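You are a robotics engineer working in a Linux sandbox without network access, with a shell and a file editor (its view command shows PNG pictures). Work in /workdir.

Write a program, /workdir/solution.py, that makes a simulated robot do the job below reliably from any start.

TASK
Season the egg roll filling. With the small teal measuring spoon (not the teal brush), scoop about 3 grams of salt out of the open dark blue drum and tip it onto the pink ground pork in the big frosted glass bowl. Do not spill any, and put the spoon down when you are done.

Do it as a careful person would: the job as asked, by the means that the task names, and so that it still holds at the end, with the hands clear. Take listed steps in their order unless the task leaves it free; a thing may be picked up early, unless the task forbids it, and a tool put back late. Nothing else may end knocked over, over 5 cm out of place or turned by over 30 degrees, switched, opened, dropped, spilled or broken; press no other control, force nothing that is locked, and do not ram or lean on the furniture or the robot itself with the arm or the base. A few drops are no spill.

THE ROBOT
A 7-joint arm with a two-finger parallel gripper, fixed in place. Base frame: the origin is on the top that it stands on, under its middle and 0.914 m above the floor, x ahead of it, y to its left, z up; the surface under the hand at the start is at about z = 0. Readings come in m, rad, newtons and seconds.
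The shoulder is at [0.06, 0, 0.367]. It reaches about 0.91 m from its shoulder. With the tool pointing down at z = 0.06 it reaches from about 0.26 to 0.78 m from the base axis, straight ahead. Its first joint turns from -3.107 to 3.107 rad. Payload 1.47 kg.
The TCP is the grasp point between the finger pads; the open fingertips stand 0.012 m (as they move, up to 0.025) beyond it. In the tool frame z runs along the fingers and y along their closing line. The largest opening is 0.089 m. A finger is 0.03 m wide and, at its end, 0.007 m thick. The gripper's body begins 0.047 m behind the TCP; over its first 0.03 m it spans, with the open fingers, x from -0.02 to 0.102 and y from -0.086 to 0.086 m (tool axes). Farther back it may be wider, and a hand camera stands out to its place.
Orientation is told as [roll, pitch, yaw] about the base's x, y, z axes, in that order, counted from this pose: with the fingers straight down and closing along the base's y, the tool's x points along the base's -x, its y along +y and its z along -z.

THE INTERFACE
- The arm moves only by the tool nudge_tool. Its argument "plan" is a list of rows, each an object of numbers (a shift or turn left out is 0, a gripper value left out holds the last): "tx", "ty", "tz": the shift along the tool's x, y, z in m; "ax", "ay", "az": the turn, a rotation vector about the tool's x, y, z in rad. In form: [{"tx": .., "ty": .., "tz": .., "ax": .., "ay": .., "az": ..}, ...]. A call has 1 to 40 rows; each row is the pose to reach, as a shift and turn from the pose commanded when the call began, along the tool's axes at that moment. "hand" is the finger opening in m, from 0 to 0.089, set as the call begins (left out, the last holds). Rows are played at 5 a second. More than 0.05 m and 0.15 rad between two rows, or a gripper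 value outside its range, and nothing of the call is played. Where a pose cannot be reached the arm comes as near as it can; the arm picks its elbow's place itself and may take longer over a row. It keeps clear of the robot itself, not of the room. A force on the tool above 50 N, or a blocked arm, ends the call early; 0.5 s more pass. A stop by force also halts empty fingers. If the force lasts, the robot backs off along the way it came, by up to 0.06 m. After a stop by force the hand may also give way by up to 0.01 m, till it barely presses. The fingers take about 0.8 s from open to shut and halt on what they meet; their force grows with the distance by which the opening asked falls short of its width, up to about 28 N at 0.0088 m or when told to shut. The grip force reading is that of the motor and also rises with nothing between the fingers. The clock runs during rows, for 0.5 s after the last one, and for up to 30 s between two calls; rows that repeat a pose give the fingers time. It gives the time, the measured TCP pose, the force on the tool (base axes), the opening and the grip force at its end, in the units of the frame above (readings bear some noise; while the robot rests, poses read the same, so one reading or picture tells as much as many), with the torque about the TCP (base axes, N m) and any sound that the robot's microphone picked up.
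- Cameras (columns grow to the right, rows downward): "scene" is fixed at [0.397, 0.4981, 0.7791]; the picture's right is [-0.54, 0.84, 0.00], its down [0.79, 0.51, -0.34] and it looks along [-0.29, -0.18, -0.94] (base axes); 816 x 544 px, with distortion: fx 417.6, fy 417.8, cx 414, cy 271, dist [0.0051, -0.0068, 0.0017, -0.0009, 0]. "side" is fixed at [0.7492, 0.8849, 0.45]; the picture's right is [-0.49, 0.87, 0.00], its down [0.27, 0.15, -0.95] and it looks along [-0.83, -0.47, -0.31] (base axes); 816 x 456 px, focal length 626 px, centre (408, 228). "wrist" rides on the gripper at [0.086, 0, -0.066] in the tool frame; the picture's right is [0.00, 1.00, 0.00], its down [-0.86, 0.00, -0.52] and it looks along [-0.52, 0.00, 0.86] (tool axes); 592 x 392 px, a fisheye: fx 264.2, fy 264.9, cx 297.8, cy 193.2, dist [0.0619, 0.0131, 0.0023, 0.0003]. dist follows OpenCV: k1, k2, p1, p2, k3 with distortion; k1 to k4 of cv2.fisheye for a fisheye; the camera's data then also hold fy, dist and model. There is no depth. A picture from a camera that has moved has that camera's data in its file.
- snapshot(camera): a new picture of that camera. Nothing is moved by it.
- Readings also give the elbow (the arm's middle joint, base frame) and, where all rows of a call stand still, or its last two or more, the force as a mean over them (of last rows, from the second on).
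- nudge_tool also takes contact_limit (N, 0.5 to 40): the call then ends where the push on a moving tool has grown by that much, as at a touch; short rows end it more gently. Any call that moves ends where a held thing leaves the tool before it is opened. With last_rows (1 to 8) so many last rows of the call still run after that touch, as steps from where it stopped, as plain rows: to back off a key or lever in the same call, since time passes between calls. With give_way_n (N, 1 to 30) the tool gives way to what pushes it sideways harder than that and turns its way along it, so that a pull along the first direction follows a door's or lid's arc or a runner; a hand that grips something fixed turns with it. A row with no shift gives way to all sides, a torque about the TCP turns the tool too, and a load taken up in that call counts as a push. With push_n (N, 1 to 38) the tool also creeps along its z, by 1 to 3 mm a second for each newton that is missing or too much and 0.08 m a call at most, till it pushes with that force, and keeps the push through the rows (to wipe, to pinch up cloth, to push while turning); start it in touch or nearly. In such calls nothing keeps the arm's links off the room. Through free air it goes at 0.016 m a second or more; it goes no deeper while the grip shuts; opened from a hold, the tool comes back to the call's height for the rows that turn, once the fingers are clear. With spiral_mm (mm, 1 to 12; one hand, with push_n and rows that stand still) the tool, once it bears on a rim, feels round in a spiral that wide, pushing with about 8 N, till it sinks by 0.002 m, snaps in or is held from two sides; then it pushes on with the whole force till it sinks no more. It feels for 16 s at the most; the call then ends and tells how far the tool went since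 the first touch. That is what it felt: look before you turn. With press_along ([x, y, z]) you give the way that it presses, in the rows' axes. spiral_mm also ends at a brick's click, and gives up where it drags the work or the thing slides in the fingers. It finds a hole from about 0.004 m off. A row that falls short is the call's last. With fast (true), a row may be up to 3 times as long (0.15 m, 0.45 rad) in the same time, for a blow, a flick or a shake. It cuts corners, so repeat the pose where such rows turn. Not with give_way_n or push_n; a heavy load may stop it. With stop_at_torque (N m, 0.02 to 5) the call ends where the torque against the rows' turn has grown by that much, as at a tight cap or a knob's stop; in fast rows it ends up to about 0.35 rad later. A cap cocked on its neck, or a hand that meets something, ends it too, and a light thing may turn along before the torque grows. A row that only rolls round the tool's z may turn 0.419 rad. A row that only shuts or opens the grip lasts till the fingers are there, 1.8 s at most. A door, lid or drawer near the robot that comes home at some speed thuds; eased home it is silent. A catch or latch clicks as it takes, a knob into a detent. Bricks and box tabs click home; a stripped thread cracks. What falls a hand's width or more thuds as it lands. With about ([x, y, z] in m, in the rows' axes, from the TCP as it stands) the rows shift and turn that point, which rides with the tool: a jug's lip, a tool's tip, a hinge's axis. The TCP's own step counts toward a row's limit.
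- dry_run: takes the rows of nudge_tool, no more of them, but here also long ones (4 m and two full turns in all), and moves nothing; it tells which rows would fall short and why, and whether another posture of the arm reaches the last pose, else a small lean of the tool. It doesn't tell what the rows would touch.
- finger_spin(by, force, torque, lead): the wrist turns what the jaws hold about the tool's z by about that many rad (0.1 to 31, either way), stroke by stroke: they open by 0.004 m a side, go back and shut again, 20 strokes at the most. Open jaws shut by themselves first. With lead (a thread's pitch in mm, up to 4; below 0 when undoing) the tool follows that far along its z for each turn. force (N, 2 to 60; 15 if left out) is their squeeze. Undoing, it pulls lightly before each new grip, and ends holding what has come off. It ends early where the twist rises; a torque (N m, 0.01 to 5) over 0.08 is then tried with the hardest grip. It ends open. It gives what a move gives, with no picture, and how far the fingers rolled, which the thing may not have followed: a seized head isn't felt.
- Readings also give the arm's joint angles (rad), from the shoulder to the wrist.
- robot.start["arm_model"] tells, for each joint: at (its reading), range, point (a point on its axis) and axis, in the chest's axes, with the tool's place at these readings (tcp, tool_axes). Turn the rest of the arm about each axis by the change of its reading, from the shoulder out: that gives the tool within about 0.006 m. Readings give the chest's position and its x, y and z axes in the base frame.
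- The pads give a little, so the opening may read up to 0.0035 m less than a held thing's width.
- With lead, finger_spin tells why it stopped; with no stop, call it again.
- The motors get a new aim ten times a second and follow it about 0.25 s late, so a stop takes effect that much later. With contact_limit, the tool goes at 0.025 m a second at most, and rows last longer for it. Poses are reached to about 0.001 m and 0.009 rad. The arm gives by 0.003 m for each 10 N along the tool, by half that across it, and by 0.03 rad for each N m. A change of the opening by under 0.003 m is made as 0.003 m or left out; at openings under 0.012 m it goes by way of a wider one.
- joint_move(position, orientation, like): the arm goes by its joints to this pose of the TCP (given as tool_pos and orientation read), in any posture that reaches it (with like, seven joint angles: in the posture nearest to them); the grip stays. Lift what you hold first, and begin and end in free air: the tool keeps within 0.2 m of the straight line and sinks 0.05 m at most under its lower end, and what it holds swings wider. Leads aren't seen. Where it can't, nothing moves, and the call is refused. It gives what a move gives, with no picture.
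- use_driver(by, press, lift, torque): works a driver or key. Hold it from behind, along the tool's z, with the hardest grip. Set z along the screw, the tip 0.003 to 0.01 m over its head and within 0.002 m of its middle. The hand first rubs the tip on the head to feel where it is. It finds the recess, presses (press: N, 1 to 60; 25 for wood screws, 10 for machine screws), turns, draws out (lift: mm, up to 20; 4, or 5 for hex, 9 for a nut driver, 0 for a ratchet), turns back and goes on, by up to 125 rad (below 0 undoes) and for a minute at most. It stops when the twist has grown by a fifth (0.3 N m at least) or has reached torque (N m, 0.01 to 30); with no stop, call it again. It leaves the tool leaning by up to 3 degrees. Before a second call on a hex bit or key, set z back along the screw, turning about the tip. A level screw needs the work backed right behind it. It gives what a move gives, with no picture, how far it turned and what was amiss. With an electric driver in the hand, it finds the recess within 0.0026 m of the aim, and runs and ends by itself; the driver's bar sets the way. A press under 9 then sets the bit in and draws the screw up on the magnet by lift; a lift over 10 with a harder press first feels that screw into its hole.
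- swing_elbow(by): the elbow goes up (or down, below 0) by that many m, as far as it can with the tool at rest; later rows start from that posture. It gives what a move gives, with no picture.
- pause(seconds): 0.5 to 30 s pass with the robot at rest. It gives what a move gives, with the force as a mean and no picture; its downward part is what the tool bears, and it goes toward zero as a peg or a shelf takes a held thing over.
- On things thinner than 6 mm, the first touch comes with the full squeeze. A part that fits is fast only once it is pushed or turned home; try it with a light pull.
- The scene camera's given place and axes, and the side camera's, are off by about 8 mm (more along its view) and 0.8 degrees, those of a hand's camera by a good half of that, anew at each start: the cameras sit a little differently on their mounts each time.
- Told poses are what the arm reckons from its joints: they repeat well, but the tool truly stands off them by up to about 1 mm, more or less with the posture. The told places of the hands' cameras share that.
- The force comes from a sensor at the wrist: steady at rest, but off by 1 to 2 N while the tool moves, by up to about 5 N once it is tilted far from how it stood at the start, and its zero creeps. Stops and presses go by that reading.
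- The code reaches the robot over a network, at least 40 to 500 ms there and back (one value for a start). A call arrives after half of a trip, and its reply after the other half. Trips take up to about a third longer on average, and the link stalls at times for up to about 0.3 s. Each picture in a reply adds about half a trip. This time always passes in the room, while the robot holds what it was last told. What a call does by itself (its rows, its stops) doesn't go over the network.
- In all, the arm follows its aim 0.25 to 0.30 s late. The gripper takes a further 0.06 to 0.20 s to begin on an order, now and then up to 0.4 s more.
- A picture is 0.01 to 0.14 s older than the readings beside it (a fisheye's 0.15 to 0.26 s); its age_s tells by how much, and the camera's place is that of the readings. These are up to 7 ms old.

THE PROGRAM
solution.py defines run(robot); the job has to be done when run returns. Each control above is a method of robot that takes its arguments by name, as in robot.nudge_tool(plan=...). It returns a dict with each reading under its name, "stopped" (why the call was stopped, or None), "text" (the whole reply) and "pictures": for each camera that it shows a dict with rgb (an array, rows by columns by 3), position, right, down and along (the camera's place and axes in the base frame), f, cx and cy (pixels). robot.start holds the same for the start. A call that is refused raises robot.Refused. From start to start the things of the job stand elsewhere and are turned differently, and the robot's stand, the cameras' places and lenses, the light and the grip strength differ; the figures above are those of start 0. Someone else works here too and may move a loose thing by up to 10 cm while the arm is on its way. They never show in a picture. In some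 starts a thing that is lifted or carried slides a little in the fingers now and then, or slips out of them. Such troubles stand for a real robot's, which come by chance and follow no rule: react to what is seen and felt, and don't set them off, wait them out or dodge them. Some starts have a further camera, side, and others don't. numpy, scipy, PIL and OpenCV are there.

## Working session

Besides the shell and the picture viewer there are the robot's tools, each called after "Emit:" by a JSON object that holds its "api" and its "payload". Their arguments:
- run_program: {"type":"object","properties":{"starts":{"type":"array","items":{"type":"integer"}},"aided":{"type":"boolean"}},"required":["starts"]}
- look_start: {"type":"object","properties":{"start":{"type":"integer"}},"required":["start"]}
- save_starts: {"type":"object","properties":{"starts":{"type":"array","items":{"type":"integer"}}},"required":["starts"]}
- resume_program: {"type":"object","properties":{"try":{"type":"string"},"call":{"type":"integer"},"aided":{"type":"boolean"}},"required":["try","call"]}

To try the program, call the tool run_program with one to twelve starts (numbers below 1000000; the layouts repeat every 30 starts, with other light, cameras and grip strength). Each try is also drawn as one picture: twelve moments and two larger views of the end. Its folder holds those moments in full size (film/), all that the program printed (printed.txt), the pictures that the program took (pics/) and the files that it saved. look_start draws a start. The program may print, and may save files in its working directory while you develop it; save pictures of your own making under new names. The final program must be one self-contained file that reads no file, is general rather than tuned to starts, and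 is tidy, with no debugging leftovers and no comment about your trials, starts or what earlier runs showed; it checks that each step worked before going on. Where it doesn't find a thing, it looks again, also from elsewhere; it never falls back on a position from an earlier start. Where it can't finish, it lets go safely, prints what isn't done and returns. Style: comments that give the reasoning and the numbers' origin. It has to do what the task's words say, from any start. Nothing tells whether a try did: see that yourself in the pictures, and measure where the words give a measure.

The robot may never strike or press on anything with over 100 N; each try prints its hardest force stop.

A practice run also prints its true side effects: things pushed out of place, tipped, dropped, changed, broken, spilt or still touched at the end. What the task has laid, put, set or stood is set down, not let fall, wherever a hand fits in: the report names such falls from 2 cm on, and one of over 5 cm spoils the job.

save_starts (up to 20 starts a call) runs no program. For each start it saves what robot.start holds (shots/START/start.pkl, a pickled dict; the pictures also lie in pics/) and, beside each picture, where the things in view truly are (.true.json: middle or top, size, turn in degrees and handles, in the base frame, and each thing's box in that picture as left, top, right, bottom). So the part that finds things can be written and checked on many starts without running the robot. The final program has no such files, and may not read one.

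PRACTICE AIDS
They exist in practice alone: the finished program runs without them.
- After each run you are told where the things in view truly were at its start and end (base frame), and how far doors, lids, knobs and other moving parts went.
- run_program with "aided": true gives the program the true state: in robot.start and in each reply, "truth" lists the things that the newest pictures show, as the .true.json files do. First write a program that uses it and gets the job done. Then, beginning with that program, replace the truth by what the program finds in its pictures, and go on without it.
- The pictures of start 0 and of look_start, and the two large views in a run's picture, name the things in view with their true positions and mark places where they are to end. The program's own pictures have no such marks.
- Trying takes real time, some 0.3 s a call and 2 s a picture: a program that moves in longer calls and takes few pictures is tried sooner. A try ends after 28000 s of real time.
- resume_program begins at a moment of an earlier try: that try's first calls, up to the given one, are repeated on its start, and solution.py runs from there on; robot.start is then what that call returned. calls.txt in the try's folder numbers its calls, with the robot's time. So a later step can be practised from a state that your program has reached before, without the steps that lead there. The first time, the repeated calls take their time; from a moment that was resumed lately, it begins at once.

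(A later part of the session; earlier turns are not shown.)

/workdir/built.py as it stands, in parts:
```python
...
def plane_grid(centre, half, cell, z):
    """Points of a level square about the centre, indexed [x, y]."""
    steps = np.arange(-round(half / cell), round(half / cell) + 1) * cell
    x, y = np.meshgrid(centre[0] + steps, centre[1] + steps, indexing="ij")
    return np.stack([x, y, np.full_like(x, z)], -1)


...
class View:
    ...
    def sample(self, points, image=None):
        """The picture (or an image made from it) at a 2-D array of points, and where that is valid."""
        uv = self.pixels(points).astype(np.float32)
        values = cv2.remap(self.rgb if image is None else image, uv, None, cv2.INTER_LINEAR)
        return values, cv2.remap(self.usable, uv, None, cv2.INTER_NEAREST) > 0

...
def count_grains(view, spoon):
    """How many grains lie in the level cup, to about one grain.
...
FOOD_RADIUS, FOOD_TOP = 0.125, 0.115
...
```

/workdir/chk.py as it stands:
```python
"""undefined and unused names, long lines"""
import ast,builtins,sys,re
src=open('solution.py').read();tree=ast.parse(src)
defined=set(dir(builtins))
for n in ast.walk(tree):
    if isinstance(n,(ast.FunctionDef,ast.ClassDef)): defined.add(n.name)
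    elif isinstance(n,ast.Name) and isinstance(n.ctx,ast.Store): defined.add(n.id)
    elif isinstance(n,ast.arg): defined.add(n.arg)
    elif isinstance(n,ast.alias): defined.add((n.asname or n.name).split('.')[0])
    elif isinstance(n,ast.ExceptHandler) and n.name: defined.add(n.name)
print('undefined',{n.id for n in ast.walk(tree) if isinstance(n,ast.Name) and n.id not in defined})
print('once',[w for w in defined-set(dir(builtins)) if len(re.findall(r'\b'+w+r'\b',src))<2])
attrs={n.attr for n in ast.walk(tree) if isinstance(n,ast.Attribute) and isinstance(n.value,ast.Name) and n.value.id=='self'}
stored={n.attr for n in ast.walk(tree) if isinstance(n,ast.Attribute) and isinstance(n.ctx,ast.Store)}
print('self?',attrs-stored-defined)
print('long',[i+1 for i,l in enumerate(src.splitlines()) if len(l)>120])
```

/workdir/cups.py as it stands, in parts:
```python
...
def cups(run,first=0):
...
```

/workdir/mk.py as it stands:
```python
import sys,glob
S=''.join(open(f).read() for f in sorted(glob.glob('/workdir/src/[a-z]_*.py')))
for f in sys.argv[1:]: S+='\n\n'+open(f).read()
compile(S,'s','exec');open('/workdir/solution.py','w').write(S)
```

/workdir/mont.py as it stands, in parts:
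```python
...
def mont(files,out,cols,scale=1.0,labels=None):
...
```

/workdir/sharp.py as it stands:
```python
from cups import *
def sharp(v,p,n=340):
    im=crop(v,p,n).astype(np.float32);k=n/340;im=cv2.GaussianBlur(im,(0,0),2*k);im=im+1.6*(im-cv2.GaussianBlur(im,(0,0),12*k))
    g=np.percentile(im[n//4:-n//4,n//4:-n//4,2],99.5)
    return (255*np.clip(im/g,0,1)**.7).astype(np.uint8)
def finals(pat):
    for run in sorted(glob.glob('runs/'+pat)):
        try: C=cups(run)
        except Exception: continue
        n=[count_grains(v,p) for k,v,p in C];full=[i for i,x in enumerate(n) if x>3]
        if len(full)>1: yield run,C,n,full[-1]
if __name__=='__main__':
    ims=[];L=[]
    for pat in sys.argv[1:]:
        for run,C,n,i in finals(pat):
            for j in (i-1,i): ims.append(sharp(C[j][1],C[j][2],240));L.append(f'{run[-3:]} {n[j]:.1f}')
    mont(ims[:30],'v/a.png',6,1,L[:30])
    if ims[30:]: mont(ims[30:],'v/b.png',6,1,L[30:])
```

```bash
cd /workdir && python mk.py && python chk.py && python -c "import solution" && grep -c "" solution.py && grep -n "open(\|pickle\|truth\|TRACE\|imwrite" solution.py; md5sum solution.py; cp solution.py sol_059.py
```

```text
undefined set()
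once ['__matmul__', 'run']
self? set()
long []
1756
ecf9de6458e0065fde290eca96d9b6e8  solution.py
```

Emit:
{"api": "run_program", "payload": {"starts": [193,196,197,198,199,200,201,202,203,204,205,206], "aided": false}}

```text
start 193: the program ran to its end; ended at 331 s after 145 calls; force stops 0; side effects: none; picture: runs/059_start193/film.png
truly, at the start (base frame, m): teal measuring spoon middle [0.293, 0.392, 0.003], turned 121.0 degrees; salt drum middle [0.474, 0.177, 0.064], turned -45.0 degrees; frosted glass bowl middle [0.457, 0.499, 0.078], turned -45.0 degrees; oyster sauce cap middle [-0.16, 0.513, 0.29], turned 67.0 degrees; cornstarch lid middle [-0.034, 0.383, 0.148], turned -45.0 degrees; cornstarch canister middle [-0.034, 0.383, 0.076], turned -45.0 degrees; oyster sauce bottle middle [-0.16, 0.513, 0.147], turned 67.0 degrees; teal pastry brush middle [0.162, 0.391, 0.062], turned 64.0 degrees; big fluted bowl middle [0.116, 0.607, 0.054], turned -45.0 degrees; brush cup middle [0.155, 0.375, 0.038], turned -45.0 degrees; carrot piece middle [0.281, 0.563, 0.02], turned 55.0 degrees; carrot piece middle [0.31, 0.573, 0.023], turned -25.0 degrees; garlic powder lid middle [0.265, 0.675, 0.008], turned -45.0 degrees; frying pan middle [-0.149, 0.875, 0.115], turned 88.0 degrees; portable gas stove middle [-0.18, 0.807, 0.044], turned -45.0 degrees; egg roll wrapper middle [0.177, 0.19, 0.005], its own corners [[0.049, 0.201, 0.003], [0.163, 0.065, 0.005], [0.301, 0.179, 0.005], [0.186, 0.315, 0.004]], 100% lying open
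truly, at the end (base frame, m): teal measuring spoon middle [0.528, 0.271, 0.003], turned -32.0 degrees; salt drum middle [0.474, 0.177, 0.064], turned -45.0 degrees; frosted glass bowl middle [0.457, 0.499, 0.078], turned -45.0 degrees; garlic powder jar middle [0.742, 0.41, 0.056], turned -30.0 degrees
Mishap: the spoon slipped out of the fingers.
About 3.2 g of salt are on the pork, and the spoon is put down.

start 196: the program ran to its end; ended at 630 s after 308 calls; force stops 0; side effects: none; picture: runs/059_start196/film.png
truly, at the start (base frame, m): teal measuring spoon middle [0.033, 0.457, 0.003], turned 89.0 degrees; salt drum middle [0.26, 0.46, 0.064], turned 0.0 degrees; frosted glass bowl middle [0.02, 0.676, 0.078], turned 0.0 degrees; cornstarch lid middle [-0.245, 0.247, 0.148], turned 0.0 degrees; oyster sauce cap middle [-0.426, 0.25, 0.29], turned 112.0 degrees; teal pastry brush middle [-0.112, 0.391, 0.062], turned 109.0 degrees; cornstarch canister middle [-0.245, 0.247, 0.076], turned 0.0 degrees; brush cup middle [-0.105, 0.375, 0.038], turned 0.0 degrees; oyster sauce bottle middle [-0.426, 0.25, 0.147], turned 112.0 degrees; big fluted bowl middle [-0.297, 0.511, 0.054], turned 0.0 degrees; egg roll wrapper middle [0.041, 0.26, 0.005], its own corners [[-0.057, 0.177, 0.003], [0.12, 0.161, 0.005], [0.136, 0.339, 0.005], [-0.041, 0.355, 0.004]], 100% lying open; egg roll wrapper middle [0.038, 0.258, 0.003], its own corners [[-0.056, 0.172, 0.002], [0.121, 0.162, 0.002], [0.132, 0.34, 0.003], [-0.046, 0.35, 0.002]], 100% lying open; egg roll wrapper middle [0.043, 0.255, 0.004], its own corners [[-0.04, 0.158, 0.004], [0.137, 0.17, 0.004], [0.126, 0.348, 0.004], [-0.052, 0.336, 0.004]], 100% lying open; egg roll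 wrapper middle [0.041, 0.257, 0.001], its own corners [[-0.051, 0.168, 0.001], [0.128, 0.164, 0.001], [0.132, 0.343, 0.001], [-0.047, 0.346, 0.001]], 100% lying open; egg roll wrapper middle [0.044, 0.259, 0.002], its own corners [[-0.043, 0.165, 0.002], [0.135, 0.171, 0.001], [0.13, 0.349, 0.002], [-0.048, 0.343, 0.002]], 100% lying open; carrot piece middle [-0.149, 0.597, 0.02], turned 100.0 degrees
truly, at the end (base frame, m): teal measuring spoon middle [0.129, 0.485, 0.003], turned -131.0 degrees; salt drum middle [0.26, 0.46, 0.064], turned 0.0 degrees; frosted glass bowl middle [0.02, 0.676, 0.078], turned 0.0 degrees; teal pastry brush middle [-0.112, 0.391, 0.062], turned 109.0 degrees; brush cup middle [-0.105, 0.375, 0.038], turned 0.0 degrees
Mishap: the spoon slipped out of the fingers.
Mishap: the spoon slipped out of the fingers.
About 3.6 g of salt are on the pork, and the spoon is put down.

start 197: the program ran to its end; ended at 328 s after 141 calls; force stops 0; side effects: none; picture: runs/059_start197/film.png
truly, at the start (base frame, m): teal measuring spoon middle [0.336, 0.306, 0.003], turned 74.0 degrees; salt drum middle [0.474, 0.177, 0.064], turned -45.0 degrees; frosted glass bowl middle [0.457, 0.499, 0.078], turned -45.0 degrees; egg roll middle [0.419, -0.036, 0.018], turned 51.0 degrees; egg roll middle [0.387, -0.005, 0.018], turned 48.0 degrees; egg roll middle [0.355, 0.027, 0.018], turned 45.0 degrees; steel tray middle [0.389, -0.007, 0.009], turned -45.0 degrees; egg roll middle [0.323, 0.059, 0.018], turned 42.0 degrees; egg middle [0.692, 0.054, 0.025], turned -56.0 degrees; egg middle [0.735, 0.013, 0.025], turned -88.0 degrees; white plate middle [0.745, 0.059, 0.012], turned -45.0 degrees; kitchen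 scale middle [0.651, -0.226, 0.009], turned -45.0 degrees; egg roll wrapper middle [0.179, 0.187, 0.002], its own corners [[0.051, 0.182, 0.002], [0.181, 0.061, 0.001], [0.303, 0.191, 0.002], [0.173, 0.312, 0.002]], 100% lying open; egg roll wrapper middle [0.175, 0.185, 0.004], its own corners [[0.048, 0.176, 0.004], [0.182, 0.059, 0.004], [0.3, 0.193, 0.004], [0.165, 0.31, 0.004]], 100% lying open; egg roll wrapper middle [0.177, 0.19, 0.005], its own corners [[0.049, 0.201, 0.003], [0.163, 0.065, 0.005], [0.301, 0.179, 0.005], [0.186, 0.315, 0.004]], 100% lying open; egg roll wrapper middle [0.175, 0.188, 0.001], its own corners [[0.047, 0.19, 0.001], [0.171, 0.061, 0.001], [0.3, 0.185, 0.001], [0.176, 0.313, 0.001]], 100% lying open
truly, at the end (base frame, m): teal measuring spoon middle [0.534, 0.266, 0.003], turned -34.0 degrees; salt drum middle [0.474, 0.177, 0.064], turned -45.0 degrees; frosted glass bowl middle [0.457, 0.499, 0.078], turned -45.0 degrees; garlic powder jar middle [0.742, 0.41, 0.056], turned -30.0 degrees
About 3.1 g of salt are on the pork, and the spoon is put down.

start 198: the program ran to its end; ended at 309 s after 142 calls; force stops 0; side effects: none; picture: runs/059_start198/film.png
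truly, at the start (base frame, m): teal measuring spoon middle [0.298, 0.339, 0.003], turned -62.0 degrees; salt drum middle [0.474, 0.177, 0.064], turned -45.0 degrees; frosted glass bowl middle [0.457, 0.499, 0.078], turned -45.0 degrees; egg roll middle [0.387, -0.005, 0.018], turned 48.0 degrees; egg roll middle [0.355, 0.027, 0.018], turned 45.0 degrees; egg roll middle [0.419, -0.036, 0.018], turned 51.0 degrees; egg roll middle [0.323, 0.059, 0.018], turned 42.0 degrees; steel tray middle [0.389, -0.007, 0.009], turned -45.0 degrees; egg middle [0.692, 0.054, 0.025], turned -56.0 degrees; egg middle [0.735, 0.013, 0.025], turned -88.0 degrees; white plate middle [0.745, 0.059, 0.012], turned -45.0 degrees; egg roll wrapper middle [0.177, 0.19, 0.005], its own corners [[0.049, 0.201, 0.003], [0.163, 0.065, 0.005], [0.301, 0.179, 0.005], [0.186, 0.315, 0.004]], 100% lying open; egg roll wrapper middle [0.179, 0.187, 0.002], its own corners [[0.051, 0.182, 0.002], [0.181, 0.061, 0.001], [0.303, 0.191, 0.002], [0.173, 0.312, 0.002]], 100% lying open; egg roll wrapper middle [0.175, 0.185, 0.004], its own corners [[0.048, 0.176, 0.004], [0.182, 0.059, 0.004], [0.3, 0.193, 0.004], [0.165, 0.31, 0.004]], 100% lying open; egg roll wrapper middle [0.175, 0.188, 0.001], its own corners [[0.047, 0.19, 0.001], [0.171, 0.061, 0.001], [0.3, 0.185, 0.001], [0.176, 0.313, 0.001]], 100% lying open; egg roll wrapper middle [0.174, 0.19, 0.003], its own corners [[0.046, 0.197, 0.002], [0.165, 0.064, 0.002], [0.298, 0.183, 0.003], [0.179, 0.316, 0.002]], 100% lying open
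truly, at the end (base frame, m): teal measuring spoon middle [0.526, 0.259, 0.003], turned -23.0 degrees; salt drum middle [0.474, 0.177, 0.064], turned -45.0 degrees; frosted glass bowl middle [0.457, 0.499, 0.078], turned -45.0 degrees; egg middle [0.692, 0.054, 0.025], turned -56.0 degrees
About 2.9 g of salt are on the pork, and the spoon is put down.

start 199: the program ran to its end; ended at 263 s after 122 calls; force stops 0; side effects: none; picture: runs/059_start199/film.png
truly, at the start (base frame, m): teal measuring spoon middle [0.056, 0.424, 0.003], turned 88.0 degrees; salt drum middle [0.26, 0.46, 0.064], turned 0.0 degrees; frosted glass bowl middle [0.02, 0.676, 0.078], turned 0.0 degrees; egg roll middle [0.237, 0.27, 0.018], turned 87.0 degrees; egg roll middle [0.282, 0.27, 0.018], turned 90.0 degrees; egg roll middle [0.327, 0.27, 0.018], turned 93.0 degrees; steel tray middle [0.33, 0.27, 0.009], turned 0.0 degrees; egg roll middle [0.372, 0.27, 0.018], turned 96.0 degrees; egg roll wrapper middle [0.041, 0.26, 0.005], its own corners [[-0.057, 0.177, 0.003], [0.12, 0.161, 0.005], [0.136, 0.339, 0.005], [-0.041, 0.355, 0.004]], 100% lying open; egg roll wrapper middle [0.043, 0.255, 0.004], its own corners [[-0.04, 0.158, 0.004], [0.137, 0.17, 0.004], [0.126, 0.348, 0.004], [-0.052, 0.336, 0.004]], 100% lying open; egg roll wrapper middle [0.044, 0.259, 0.002], its own corners [[-0.043, 0.165, 0.002], [0.135, 0.171, 0.001], [0.13, 0.349, 0.002], [-0.048, 0.343, 0.002]], 100% lying open; egg roll wrapper middle [0.038, 0.258, 0.003], its own corners [[-0.056, 0.172, 0.002], [0.121, 0.162, 0.002], [0.132, 0.34, 0.003], [-0.046, 0.35, 0.002]], 100% lying open; teal pastry brush middle [-0.112, 0.391, 0.062], turned 109.0 degrees;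 brush cup middle [-0.105, 0.375, 0.038], turned 0.0 degrees; egg middle [0.502, 0.527, 0.025], turned -11.0 degrees
truly, at the end (base frame, m): teal measuring spoon middle [0.109, 0.436, 0.003], turned -51.0 degrees; salt drum middle [0.26, 0.46, 0.064], turned 0.0 degrees; frosted glass bowl middle [0.02, 0.676, 0.078], turned 0.0 degrees; teal pastry brush middle [-0.112, 0.391, 0.062], turned 109.0 degrees; egg roll middle [0.237, 0.27, 0.018], turned 87.0 degrees; egg roll wrapper middle [0.041, 0.26, 0.005], its own corners [[-0.057, 0.177, 0.003], [0.12, 0.161, 0.005], [0.136, 0.339, 0.005], [-0.041, 0.355, 0.004]], 100% lying open; egg roll wrapper middle [0.043, 0.255, 0.004], its own corners [[-0.04, 0.158, 0.004], [0.137, 0.17, 0.004], [0.126, 0.348, 0.004], [-0.052, 0.336, 0.004]], 100% lying open; egg roll wrapper middle [0.044, 0.259, 0.002], its own corners [[-0.043, 0.165, 0.002], [0.135, 0.171, 0.001], [0.13, 0.349, 0.002], [-0.048, 0.343, 0.002]], 100% lying open; egg roll wrapper middle [0.038, 0.258, 0.003], its own corners [[-0.056, 0.172, 0.002], [0.121, 0.162, 0.002], [0.132, 0.34, 0.003], [-0.046, 0.35, 0.002]], 100% lying open; egg roll middle [0.282, 0.27, 0.018], turned 90.0 degrees; brush cup middle [-0.105, 0.375, 0.038], turned 0.0 degrees
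About 3.4 g of salt are on the pork, and the spoon is put down.

start 200: the program ran to its end; ended at 384 s after 166 calls; force stops 0; side effects: none; picture: runs/059_start200/film.png
truly, at the start (base frame, m): teal measuring spoon middle [0.35, 0.352, 0.003], turned 160.0 degrees; salt drum middle [0.474, 0.177, 0.064], turned -45.0 degrees; frosted glass bowl middle [0.457, 0.499, 0.078], turned -45.0 degrees; cornstarch lid middle [-0.034, 0.383, 0.148], turned -45.0 degrees; teal pastry brush middle [0.162, 0.391, 0.062], turned 64.0 degrees; oyster sauce cap middle [-0.16, 0.513, 0.29], turned 67.0 degrees; cornstarch canister middle [-0.034, 0.383, 0.076], turned -45.0 degrees; brush cup middle [0.155, 0.375, 0.038], turned -45.0 degrees; big fluted bowl middle [0.116, 0.607, 0.054], turned -45.0 degrees; oyster sauce bottle middle [-0.16, 0.513, 0.147], turned 67.0 degrees; carrot piece middle [0.281, 0.563, 0.02], turned 55.0 degrees; carrot piece middle [0.31, 0.573, 0.023], turned -25.0 degrees; egg roll wrapper middle [0.177, 0.19, 0.005], its own corners [[0.049, 0.201, 0.003], [0.163, 0.065, 0.005], [0.301, 0.179, 0.005], [0.186, 0.315, 0.004]], 100% lying open; egg roll wrapper middle [0.174, 0.19, 0.003], its own corners [[0.046, 0.197, 0.002], [0.165, 0.064, 0.002], [0.298, 0.183, 0.003], [0.179, 0.316, 0.002]], 100% lying open; egg roll wrapper middle [0.175, 0.185, 0.004], its own corners [[0.048, 0.176, 0.004], [0.182, 0.059, 0.004], [0.3, 0.193, 0.004], [0.165, 0.31, 0.004]], 100% lying open; egg roll wrapper middle [0.175, 0.188, 0.001], its own corners [[0.047, 0.19, 0.001], [0.171, 0.061, 0.001], [0.3, 0.185, 0.001], [0.176, 0.313, 0.001]], 100% lying open
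truly, at the end (base frame, m): teal measuring spoon middle [0.352, 0.262, 0.003], turned -93.0 degrees; salt drum middle [0.474, 0.177, 0.064], turned -45.0 degrees; frosted glass bowl middle [0.457, 0.499, 0.078], turned -45.0 degrees; teal pastry brush middle [0.162, 0.391, 0.062], turned 64.0 degrees; egg roll middle [0.323, 0.059, 0.018], turned 42.0 degrees; egg roll wrapper middle [0.177, 0.19, 0.005], its own corners [[0.049, 0.201, 0.003], [0.163, 0.065, 0.005], [0.301, 0.179, 0.005], [0.186, 0.315, 0.004]], 100% lying open; egg roll wrapper middle [0.175, 0.185, 0.004], its own corners [[0.048, 0.176, 0.004], [0.182, 0.059, 0.004], [0.3, 0.193, 0.004], [0.165, 0.31, 0.004]], 100% lying open; brush cup middle [0.155, 0.375, 0.038], turned -45.0 degrees; egg roll wrapper middle [0.179, 0.187, 0.002], its own corners [[0.051, 0.182, 0.002], [0.181, 0.061, 0.001], [0.303, 0.191, 0.002], [0.173, 0.312, 0.002]], 100% lying open; egg roll wrapper middle [0.174, 0.19, 0.003], its own corners [[0.046, 0.197, 0.002], [0.165, 0.064, 0.002], [0.298, 0.183, 0.003], [0.179, 0.316, 0.002]], 100% lying open; egg roll middle [0.355, 0.027, 0.018], turned 45.0 degrees; egg roll wrapper middle [0.175, 0.188, 0.001], its own corners [[0.047, 0.19, 0.001], [0.171, 0.061, 0.001], [0.3, 0.185, 0.001], [0.176, 0.313, 0.001]], 100% lying open
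truly, parts that move: gas can cover turns from 0 (shut) to 100 (open) degrees: -0 at the start, -0 to -0 on the way, -0 at the end
About 2.8 g of salt are on the pork, and the spoon is put down.

start 201: the program ran to its end; ended at 356 s after 135 calls; force stops 0; side effects: none; picture: runs/059_start201/film.png
truly, at the start (base frame, m): teal measuring spoon middle [0.306, 0.333, 0.003], turned -130.0 degrees; salt drum middle [0.509, 0.142, 0.064], turned -45.0 degrees; frosted glass bowl middle [0.492, 0.464, 0.078], turned -45.0 degrees; egg roll middle [0.39, -0.008, 0.018], turned 45.0 degrees; egg roll middle [0.422, -0.04, 0.018], turned 48.0 degrees; egg roll middle [0.358, 0.024, 0.018], turned 42.0 degrees; egg roll middle [0.454, -0.072, 0.018], turned 51.0 degrees; steel tray middle [0.424, -0.042, 0.009], turned -45.0 degrees; egg middle [0.727, 0.018, 0.025], turned -56.0 degrees; egg roll wrapper middle [0.212, 0.155, 0.005], its own corners [[0.085, 0.166, 0.003], [0.199, 0.029, 0.005], [0.336, 0.143, 0.005], [0.222, 0.28, 0.004]], 100% lying open; egg roll wrapper middle [0.211, 0.15, 0.004], its own corners [[0.084, 0.14, 0.004], [0.217, 0.024, 0.004], [0.335, 0.158, 0.004], [0.201, 0.275, 0.004]], 100% lying open; egg roll wrapper middle [0.214, 0.152, 0.002], its own corners [[0.086, 0.147, 0.002], [0.216, 0.025, 0.001], [0.339, 0.155, 0.002], [0.209, 0.277, 0.002]], 100% lying open; egg roll wrapper middle [0.209, 0.155, 0.003], its own corners [[0.081, 0.161, 0.002], [0.2, 0.029, 0.002], [0.334, 0.148, 0.003], [0.214, 0.28, 0.002]], 100% lying open; egg roll wrapper middle [0.211, 0.152, 0.001], its own corners [[0.083, 0.154, 0.001], [0.206, 0.026, 0.001], [0.335, 0.149, 0.001], [0.212, 0.278, 0.001]], 100% lying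 open
truly, at the end (base frame, m): teal measuring spoon middle [0.487, 0.239, 0.003], turned -167.0 degrees; salt drum middle [0.509, 0.142, 0.064], turned -45.0 degrees; frosted glass bowl middle [0.492, 0.464, 0.078], turned -45.0 degrees; teal pastry brush middle [0.198, 0.356, 0.062], turned 64.0 degrees
About 2.8 g of salt are on the pork, and the spoon is put down.

start 202: the program ran to its end; ended at 200 s after 87 calls; force stops 0; side effects: none; picture: runs/059_start202/film.png
truly, at the start (base frame, m): teal measuring spoon middle [0.027, 0.447, 0.003], turned -1.0 degrees; salt drum middle [0.26, 0.46, 0.064], turned 0.0 degrees; frosted glass bowl middle [0.02, 0.676, 0.078], turned 0.0 degrees; teal pastry brush middle [-0.112, 0.391, 0.062], turned 109.0 degrees; brush cup middle [-0.105, 0.375, 0.038], turned 0.0 degrees; egg roll wrapper middle [0.041, 0.26, 0.005], its own corners [[-0.057, 0.177, 0.003], [0.12, 0.161, 0.005], [0.136, 0.339, 0.005], [-0.041, 0.355, 0.004]], 100% lying open; egg roll wrapper middle [0.038, 0.258, 0.003], its own corners [[-0.056, 0.172, 0.002], [0.121, 0.162, 0.002], [0.132, 0.34, 0.003], [-0.046, 0.35, 0.002]], 100% lying open; egg roll wrapper middle [0.043, 0.255, 0.004], its own corners [[-0.04, 0.158, 0.004], [0.137, 0.17, 0.004], [0.126, 0.348, 0.004], [-0.052, 0.336, 0.004]], 100% lying open; egg roll wrapper middle [0.044, 0.259, 0.002], its own corners [[-0.043, 0.165, 0.002], [0.135, 0.171, 0.001], [0.13, 0.349, 0.002], [-0.048, 0.343, 0.002]], 100% lying open; egg roll wrapper middle [0.041, 0.257, 0.001], its own corners [[-0.051, 0.168, 0.001], [0.128, 0.164, 0.001], [0.132, 0.343, 0.001], [-0.047, 0.346, 0.001]], 100% lying open; egg roll middle [0.237, 0.27, 0.018], turned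 87.0 degrees; cornstarch lid middle [-0.245, 0.247, 0.148], turned 0.0 degrees; carrot piece middle [-0.149, 0.597, 0.02], turned 100.0 degrees; carrot piece middle [-0.136, 0.624, 0.023], turned 20.0 degrees; egg roll middle [0.282, 0.27, 0.018], turned 90.0 degrees; cornstarch canister middle [-0.245, 0.247, 0.076], turned 0.0 degrees
truly, at the end (base frame, m): teal measuring spoon middle [0.096, 0.461, 0.003], turned -51.0 degrees; salt drum middle [0.26, 0.46, 0.064], turned 0.0 degrees; frosted glass bowl middle [0.02, 0.676, 0.078], turned 0.0 degrees; teal pastry brush middle [-0.112, 0.391, 0.062], turned 109.0 degrees; brush cup middle [-0.105, 0.375, 0.038], turned 0.0 degrees; egg roll wrapper middle [0.041, 0.26, 0.005], its own corners [[-0.057, 0.177, 0.003], [0.12, 0.161, 0.005], [0.136, 0.339, 0.005], [-0.041, 0.355, 0.004]], 100% lying open; egg roll wrapper middle [0.043, 0.255, 0.004], its own corners [[-0.04, 0.158, 0.004], [0.137, 0.17, 0.004], [0.126, 0.348, 0.004], [-0.052, 0.336, 0.004]], 100% lying open; egg roll wrapper middle [0.038, 0.258, 0.003], its own corners [[-0.056, 0.172, 0.002], [0.121, 0.162, 0.002], [0.132, 0.34, 0.003], [-0.046, 0.35, 0.002]], 100% lying open; egg roll wrapper middle [0.044, 0.259, 0.002], its own corners [[-0.043, 0.165, 0.002], [0.135, 0.171, 0.001], [0.13, 0.349, 0.002], [-0.048, 0.343, 0.002]], 100% lying open; egg roll wrapper middle [0.041, 0.257, 0.001], its own corners [[-0.051, 0.168, 0.001], [0.128, 0.164, 0.001], [0.132, 0.343, 0.001], [-0.047, 0.346, 0.001]], 100% lying open; egg roll middle [0.237, 0.27, 0.018], turned 87.0 degrees; cornstarch lid middle [-0.245, 0.247, 0.148], turned 0.0 degrees
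About 3.3 g of salt are on the pork, and the spoon is put down.

start 203: the program ran to its end; ended at 348 s after 154 calls; force stops 0; side effects: none; picture: runs/059_start203/film.png
truly, at the start (base frame, m): teal measuring spoon middle [0.226, 0.071, 0.003], turned 160.0 degrees; salt drum middle [0.46, -0.31, 0.064], turned -90.0 degrees; frosted glass bowl middle [0.676, -0.07, 0.078], turned -90.0 degrees; egg roll middle [0.27, -0.287, 0.018], turned -3.0 degrees; egg roll middle [0.27, -0.332, 0.018], turned 0.0 degrees; egg roll middle [0.27, -0.377, 0.018], turned 3.0 degrees; egg roll wrapper middle [0.26, -0.091, 0.005], its own corners [[0.177, 0.007, 0.003], [0.161, -0.17, 0.005], [0.339, -0.187, 0.005], [0.355, -0.009, 0.004]], 100% lying open; egg roll wrapper middle [0.259, -0.094, 0.002], its own corners [[0.165, -0.007, 0.002], [0.171, -0.185, 0.001], [0.349, -0.18, 0.002], [0.343, -0.002, 0.002]], 100% lying open; egg roll wrapper middle [0.255, -0.093, 0.004], its own corners [[0.158, -0.01, 0.004], [0.17, -0.187, 0.004], [0.348, -0.176, 0.004], [0.336, 0.002, 0.004]], 100% lying open; egg roll wrapper middle [0.258, -0.089, 0.003], its own corners [[0.172, 0.006, 0.002], [0.162, -0.171, 0.002], [0.34, -0.182, 0.003], [0.35, -0.004, 0.002]], 100% lying open; teal pastry brush middle [0.391, 0.062, 0.062], turned 19.0 degrees; egg roll wrapper middle [0.257, -0.091, 0.001], its own corners [[0.168, 0.001, 0.001], [0.164, -0.178, 0.001], [0.343, -0.182, 0.001], [0.346, -0.003, 0.001]], 100% lying open; steel tray middle [0.27, -0.38, 0.009], turned -90.0 degrees; egg roll middle [0.27, -0.422, 0.018], turned 6.0 degrees; brush cup middle [0.375, 0.055, 0.038], turned -90.0 degrees
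truly, at the end (base frame, m): teal measuring spoon middle [0.426, -0.147, 0.003], turned -152.0 degrees; salt drum middle [0.46, -0.31, 0.064], turned -90.0 degrees; frosted glass bowl middle [0.676, -0.07, 0.078], turned -90.0 degrees; teal pastry brush middle [0.391, 0.062, 0.062], turned 19.0 degrees; egg roll middle [0.27, -0.287, 0.018], turned -3.0 degrees; egg roll wrapper middle [0.26, -0.091, 0.005], its own corners [[0.177, 0.007, 0.003], [0.161, -0.17, 0.005], [0.339, -0.187, 0.005], [0.355, -0.009, 0.004]], 100% lying open; brush cup middle [0.375, 0.055, 0.038], turned -90.0 degrees; egg roll wrapper middle [0.255, -0.093, 0.004], its own corners [[0.158, -0.01, 0.004], [0.17, -0.187, 0.004], [0.348, -0.176, 0.004], [0.336, 0.002, 0.004]], 100% lying open; egg roll wrapper middle [0.259, -0.094, 0.002], its own corners [[0.165, -0.007, 0.002], [0.171, -0.185, 0.001], [0.349, -0.18, 0.002], [0.343, -0.002, 0.002]], 100% lying open; egg roll wrapper middle [0.258, -0.089, 0.003], its own corners [[0.172, 0.006, 0.002], [0.162, -0.171, 0.002], [0.34, -0.182, 0.003], [0.35, -0.004, 0.002]], 100% lying open; egg roll wrapper middle [0.257, -0.091, 0.001], its own corners [[0.168, 0.001, 0.001], [0.164, -0.178, 0.001], [0.343, -0.182, 0.001], [0.346, -0.003, 0.001]], 100% lying open
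About 3.1 g of salt are on the pork, and the spoon is put down.

start 204: the program ran to its end; ended at 217 s after 88 calls; force stops 0; side effects: none; picture: runs/059_start204/film.png
truly, at the start (base frame, m): teal measuring spoon middle [0.263, 0.307, 0.003], turned -51.0 degrees; salt drum middle [0.474, 0.177, 0.064], turned -45.0 degrees; frosted glass bowl middle [0.457, 0.499, 0.078], turned -45.0 degrees; teal pastry brush middle [0.162, 0.391, 0.062], turned 64.0 degrees; cutting board middle [0.503, 0.535, 0.008], turned -36.0 degrees; brush cup middle [0.155, 0.375, 0.038], turned -45.0 degrees; carrot piece middle [0.31, 0.573, 0.023], turned -25.0 degrees
truly, at the end (base frame, m): teal measuring spoon middle [0.333, 0.278, 0.003], turned -94.0 degrees; salt drum middle [0.474, 0.177, 0.064], turned -45.0 degrees; frosted glass bowl middle [0.457, 0.499, 0.078], turned -45.0 degrees; teal pastry brush middle [0.162, 0.391, 0.062], turned 64.0 degrees; egg roll middle [0.323, 0.059, 0.018], turned 42.0 degrees; egg roll wrapper middle [0.177, 0.19, 0.005], its own corners [[0.049, 0.201, 0.003], [0.163, 0.065, 0.005], [0.301, 0.179, 0.005], [0.186, 0.315, 0.004]], 100% lying open; egg roll wrapper middle [0.175, 0.185, 0.004], its own corners [[0.048, 0.176, 0.004], [0.182, 0.059, 0.004], [0.3, 0.193, 0.004], [0.165, 0.31, 0.004]], 100% lying open; egg roll wrapper middle [0.179, 0.187, 0.002], its own corners [[0.051, 0.182, 0.002], [0.181, 0.061, 0.001], [0.303, 0.191, 0.002], [0.173, 0.312, 0.002]], 100% lying open; brush cup middle [0.155, 0.375, 0.038], turned -45.0 degrees; egg roll middle [0.355, 0.027, 0.018], turned 45.0 degrees
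About 3.2 g of salt are on the pork, and the spoon is put down.

start 205: the program ran to its end; ended at 258 s after 116 calls; force stops 0; side effects: none; picture: runs/059_start205/film.png
truly, at the start (base frame, m): teal measuring spoon middle [0.394, 0.254, 0.003], turned 42.0 degrees; salt drum middle [0.474, 0.177, 0.064], turned -45.0 degrees; frosted glass bowl middle [0.457, 0.499, 0.078], turned -45.0 degrees; teal pastry brush middle [0.162, 0.391, 0.062], turned 64.0 degrees; cornstarch lid middle [-0.034, 0.383, 0.148], turned -45.0 degrees; brush cup middle [0.155, 0.375, 0.038], turned -45.0 degrees; egg roll wrapper middle [0.177, 0.19, 0.005], its own corners [[0.049, 0.201, 0.003], [0.163, 0.065, 0.005], [0.301, 0.179, 0.005], [0.186, 0.315, 0.004]], 100% lying open; egg roll wrapper middle [0.174, 0.19, 0.003], its own corners [[0.046, 0.197, 0.002], [0.165, 0.064, 0.002], [0.298, 0.183, 0.003], [0.179, 0.316, 0.002]], 100% lying open; egg roll wrapper middle [0.175, 0.185, 0.004], its own corners [[0.048, 0.176, 0.004], [0.182, 0.059, 0.004], [0.3, 0.193, 0.004], [0.165, 0.31, 0.004]], 100% lying open; egg roll wrapper middle [0.179, 0.187, 0.002], its own corners [[0.051, 0.182, 0.002], [0.181, 0.061, 0.001], [0.303, 0.191, 0.002], [0.173, 0.312, 0.002]], 100% lying open; egg roll wrapper middle [0.175, 0.188, 0.001], its own corners [[0.047, 0.19, 0.001], [0.171, 0.061, 0.001], [0.3, 0.185, 0.001], [0.176, 0.313, 0.001]], 100% lying open; cornstarch canister middle [-0.034, 0.383, 0.076], turned -45.0 degrees; carrot piece middle [0.281, 0.563, 0.02], turned 55.0 degrees; carrot piece middle [0.31, 0.573, 0.023], turned -25.0 degrees; egg roll middle [0.323, 0.059, 0.018], turned 42.0 degrees; oyster sauce cap middle [-0.16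, 0.513, 0.29], turned 67.0 degrees
truly, at the end (base frame, m): teal measuring spoon middle [0.492, 0.267, 0.003], turned -23.0 degrees; salt drum middle [0.474, 0.177, 0.064], turned -45.0 degrees; frosted glass bowl middle [0.457, 0.499, 0.078], turned -45.0 degrees; garlic powder jar middle [0.742, 0.41, 0.056], turned -30.0 degrees
truly, parts that move: kitchen scale tare button slides from 0 (shut) to 2 (open) mm: -0 at the start, -0 to -0 on the way, -0 at the end
About 3.1 g of salt are on the pork, and the spoon is put down.

start 206: the program ran to its end; ended at 255 s after 134 calls; force stops 0; side effects: none; picture: runs/059_start206/film.png
truly, at the start (base frame, m): teal measuring spoon middle [0.317, 0.348, 0.003], turned 55.0 degrees; salt drum middle [0.474, 0.177, 0.064], turned -45.0 degrees; frosted glass bowl middle [0.457, 0.499, 0.078], turned -45.0 degrees; teal pastry brush middle [0.162, 0.391, 0.062], turned 64.0 degrees; cornstarch lid middle [-0.034, 0.383, 0.148], turned -45.0 degrees; brush cup middle [0.155, 0.375, 0.038], turned -45.0 degrees; cornstarch canister middle [-0.034, 0.383, 0.076], turned -45.0 degrees; egg roll wrapper middle [0.177, 0.19, 0.005], its own corners [[0.049, 0.201, 0.003], [0.163, 0.065, 0.005], [0.301, 0.179, 0.005], [0.186, 0.315, 0.004]], 100% lying open; egg roll wrapper middle [0.174, 0.19, 0.003], its own corners [[0.046, 0.197, 0.002], [0.165, 0.064, 0.002], [0.298, 0.183, 0.003], [0.179, 0.316, 0.002]], 100% lying open; egg roll wrapper middle [0.175, 0.185, 0.004], its own corners [[0.048, 0.176, 0.004], [0.182, 0.059, 0.004], [0.3, 0.193, 0.004], [0.165, 0.31, 0.004]], 100% lying open; egg roll wrapper middle [0.179, 0.187, 0.002], its own corners [[0.051, 0.182,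 0.002], [0.181, 0.061, 0.001], [0.303, 0.191, 0.002], [0.173, 0.312, 0.002]], 100% lying open; egg roll wrapper middle [0.175, 0.188, 0.001], its own corners [[0.047, 0.19, 0.001], [0.171, 0.061, 0.001], [0.3, 0.185, 0.001], [0.176, 0.313, 0.001]], 100% lying open; carrot piece middle [0.281, 0.563, 0.02], turned 55.0 degrees; oyster sauce cap middle [-0.16, 0.513, 0.29], turned 67.0 degrees; carrot piece middle [0.31, 0.573, 0.023], turned -25.0 degrees; big fluted bowl middle [0.116, 0.607, 0.054], turned -45.0 degrees
truly, at the end (base frame, m): teal measuring spoon middle [0.304, 0.368, 0.003], turned -63.0 degrees; salt drum middle [0.474, 0.177, 0.064], turned -45.0 degrees; frosted glass bowl middle [0.457, 0.499, 0.078], turned -45.0 degrees; teal pastry brush middle [0.162, 0.391, 0.062], turned 64.0 degrees; brush cup middle [0.155, 0.375, 0.038], turned -45.0 degrees; cornstarch lid middle [-0.034, 0.383, 0.148], turned -45.0 degrees; egg roll wrapper middle [0.177, 0.19, 0.005], its own corners [[0.049, 0.201, 0.003], [0.163, 0.065, 0.005], [0.301, 0.179, 0.005], [0.186, 0.315, 0.004]], 100% lying open; egg roll wrapper middle [0.174, 0.19, 0.003], its own corners [[0.046, 0.197, 0.002], [0.165, 0.064, 0.002], [0.298, 0.183, 0.003], [0.179, 0.316, 0.002]], 100% lying open; egg roll wrapper middle [0.175, 0.185, 0.004], its own corners [[0.048, 0.176, 0.004], [0.182, 0.059, 0.004], [0.3, 0.193, 0.004], [0.165, 0.31, 0.004]], 100% lying open; egg roll wrapper middle [0.179, 0.187, 0.002], its own corners [[0.051, 0.182, 0.002], [0.181, 0.061, 0.001], [0.303, 0.191, 0.002], [0.173, 0.312, 0.002]], 100% lying open; egg roll wrapper middle [0.175, 0.188, 0.001], its own corners [[0.047, 0.19, 0.001], [0.171, 0.061, 0.001], [0.3, 0.185, 0.001], [0.176, 0.313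, 0.001]], 100% lying open
truly, parts that move: kitchen scale tare button slides from 0 (shut) to 2 (open) mm: -0 at the start, -0 to -0 on the way, -0 at the end
About 3.2 g of salt are on the pork, and the spoon is put down.
```

```bash
cd /workdir && cat land.py && timeout 570 python sharp.py '059*'; ls -la v/a.png v/b.png
```

```text
"""land.py RUN: the pork before and after the tipping, rectified"""
from cups import *
ims=[];L=[]
for run in sorted(glob.glob('runs/'+sys.argv[1]+'*')):
    C=cups(run);n=[count_grains(v,p) for k,v,p in C];full=[i for i,x in enumerate(n) if x>3]
    if not full: continue
    job=replay(run,4);s,V=wrist_views(run,0.015)
    if job.pork is None: continue
    k=C[full[-1]][0]
    for v in (V[k],V[k+1]):
        v.pose=v.told@job.mount
        ims.append(v.sample(plane_grid(job.pork,.08,.16/320,FOOD_TOP))[0][...,::-1].copy());L.append(run[-3:])
mont(ims[:12],'v/a.png',4,1,L[:12]);mont(ims[12:],'v/b.png',4,1,L[12:])
-rw-r--r-- 1 agent agent 2434229 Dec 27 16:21 v/a.png
-rw-r--r-- 1 agent agent 1400845 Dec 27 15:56 v/b.png
```

View /workdir/v/a.png

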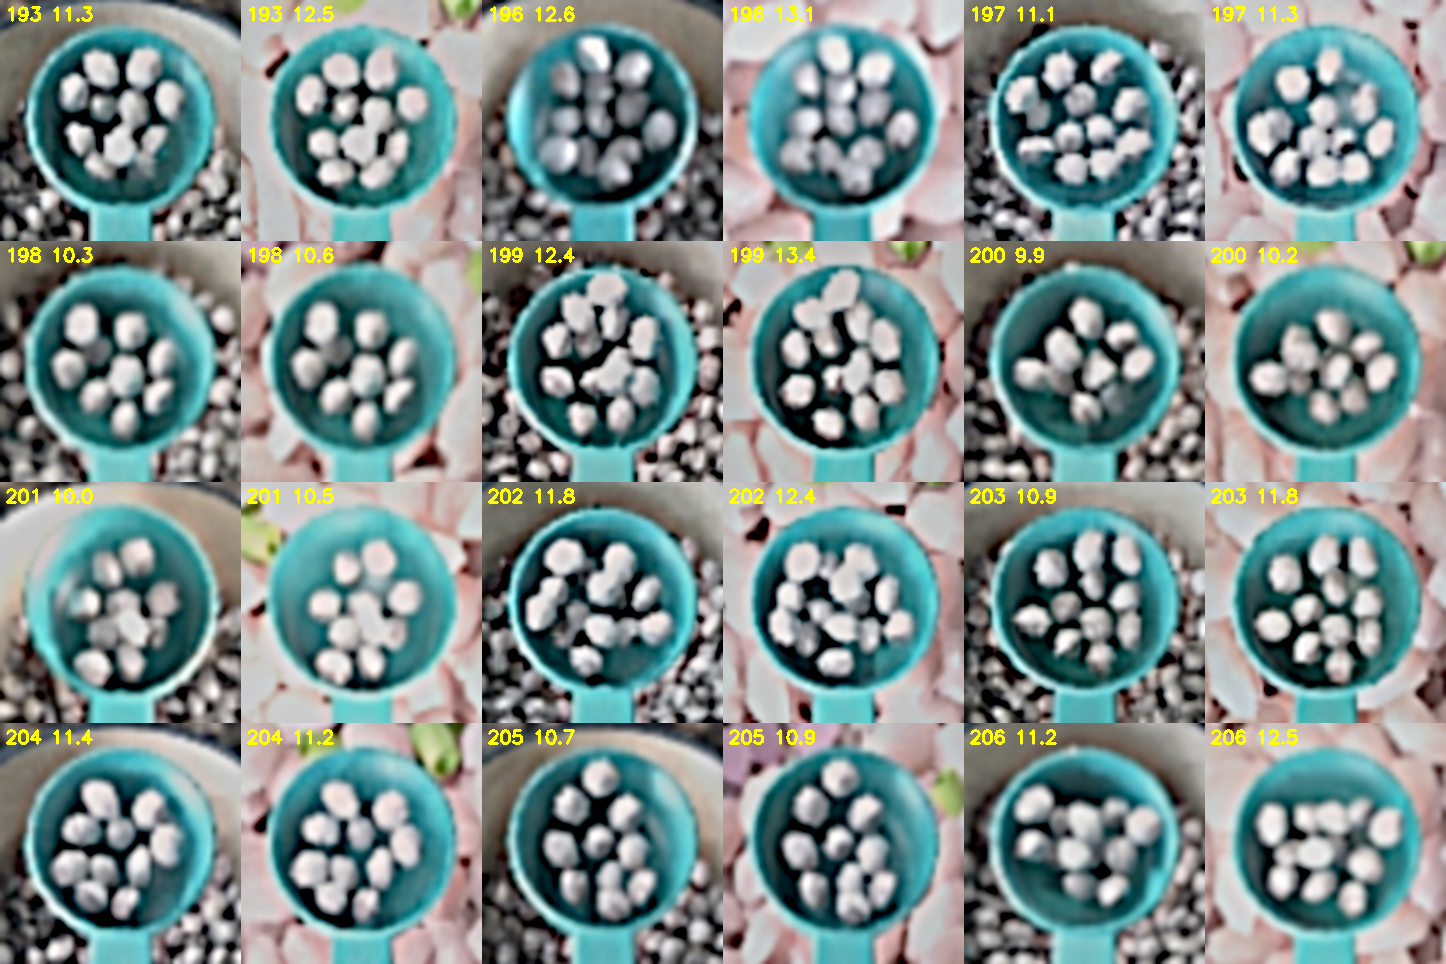

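```bash
cd /workdir && timeout 575 python land.py 059; ls -la v/a.png v/b.png
```

```text
-rw-r--r-- 1 agent agent 2434229 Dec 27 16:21 v/a.png
-rw-r--r-- 1 agent agent 1400845 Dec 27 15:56 v/b.png
Traceback (most recent call last):
  File "/workdir/land.py", line 7, in <module>
    job=replay(run,4);s,V=wrist_views(run,0.015)
  File "/workdir/dev.py", line 41, in replay
    job.spoon=find_spoon([v for st in job.stations[:3] for v in st]);job.find_things();job.salt=job.room.salt_level(job.drum);job.room.take_out(job.spoon);job.settle();return job
                                                                                                                                                           ~~~~~~~~~~^^
  File "/workdir/built.py", line 1322, in settle
    self.room.settle(self.bowl, self.drum, self.spoon)
    ~~~~~~~~~~~~~~~~^^^^^^^^^^^^^^^^^^^^^^^^^^^^^^^^^^
  File "/workdir/built.py", line 797, in settle
    heights[(self.distances(place) < radius) & (heights > top)] = top
             ~~~~~~~~~~~~~~^^^^^^^
  File "/workdir/built.py", line 722, in distances
    return np.linalg.norm(self.grid[..., :2] - place[:2], axis=2)
                                               ~~~~~^^^^
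TypeError: 'NoneType' object is not subscriptable
```

View /workdir/v/a.png

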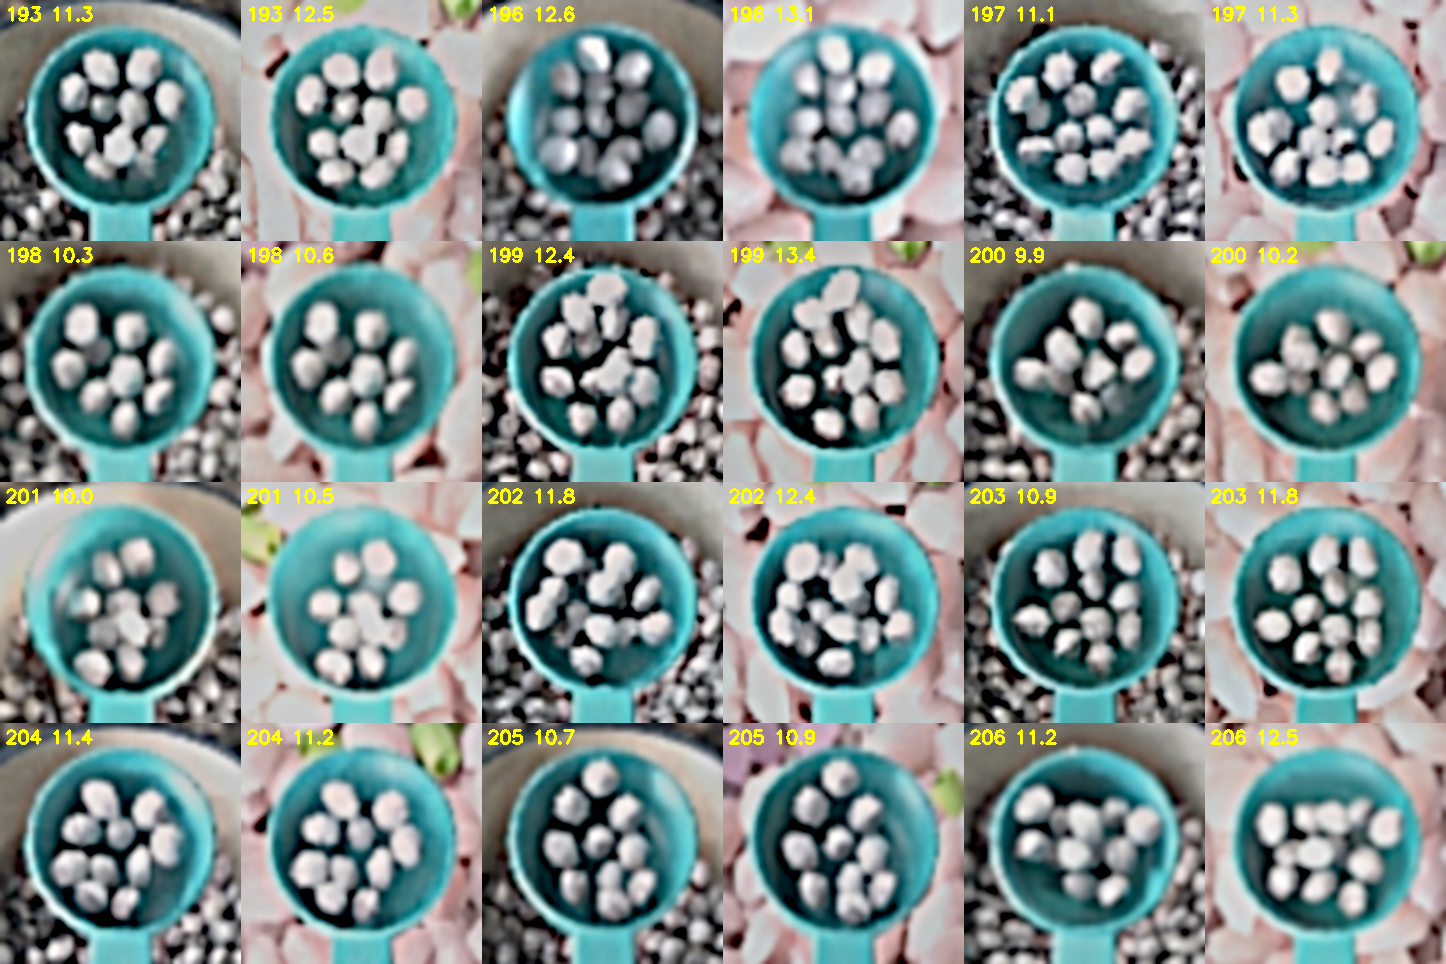

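View /workdir/v/b.png

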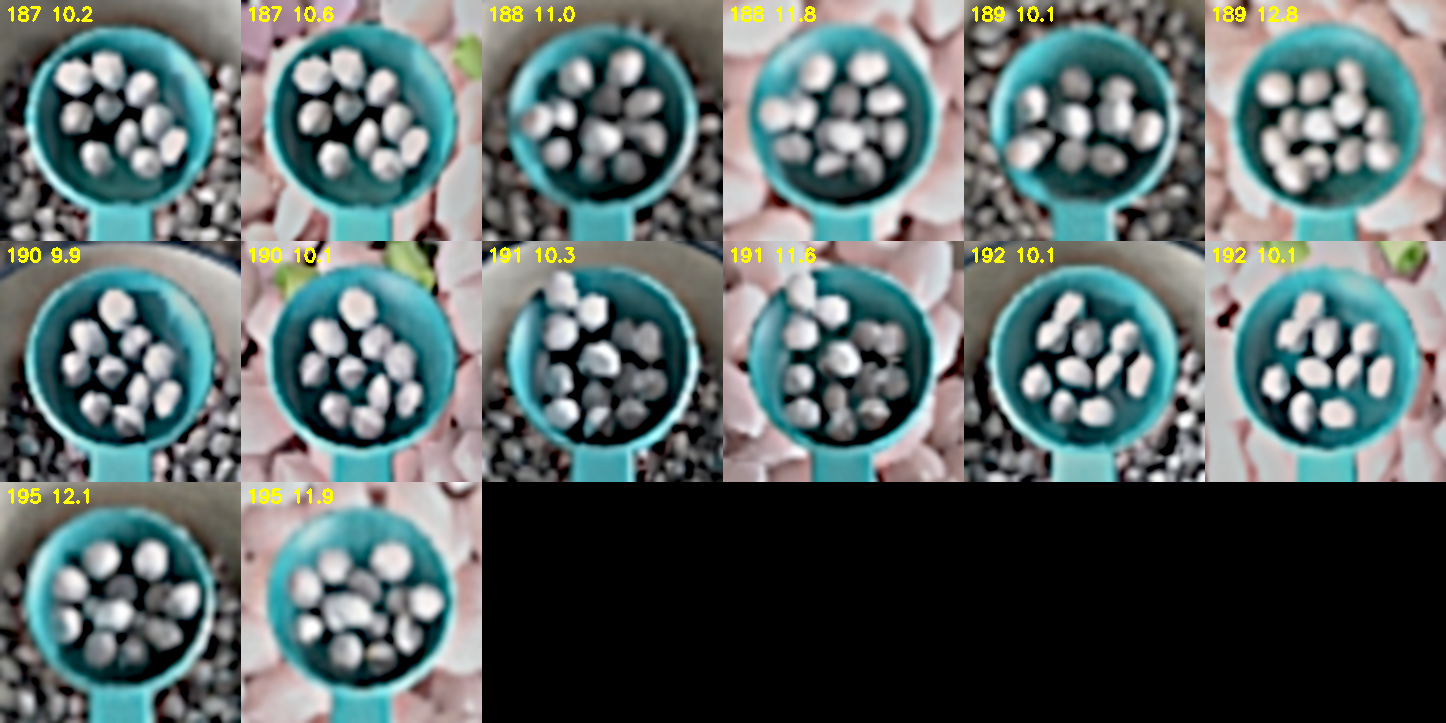

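```bash
cd /workdir && cat > land.py <<'EOF'
"""land.py RUN: the pork before and after the tipping, rectified about the cup"""
from cups import *
ims=[];L=[]
for run in sorted(glob.glob('runs/'+sys.argv[1]+'*')):
    C=cups(run);n=[count_grains(v,p) for k,v,p in C];full=[i for i,x in enumerate(n) if x>3]
    if not full or full[-1]+1>=len(C): print(run,'none');continue
    i=full[-1]
    for j in (i,i+1):
        ims.append(C[j][1].sample(plane_grid(C[i][2].p,.09,.18/330,FOOD_TOP))[0][...,::-1].copy());L.append(f'{run[-3:]} {n[j]:.1f}')
mont(ims[:12],'v/a.png',4,1,L[:12]);mont(ims[12:],'v/b.png',4,1,L[12:])
EOF
timeout 575 python land.py 059; ls -la v/a.png v/b.png
```

```text
-rw-r--r-- 1 agent agent 2243473 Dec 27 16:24 v/a.png
-rw-r--r-- 1 agent agent 2252111 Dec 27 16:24 v/b.png
```

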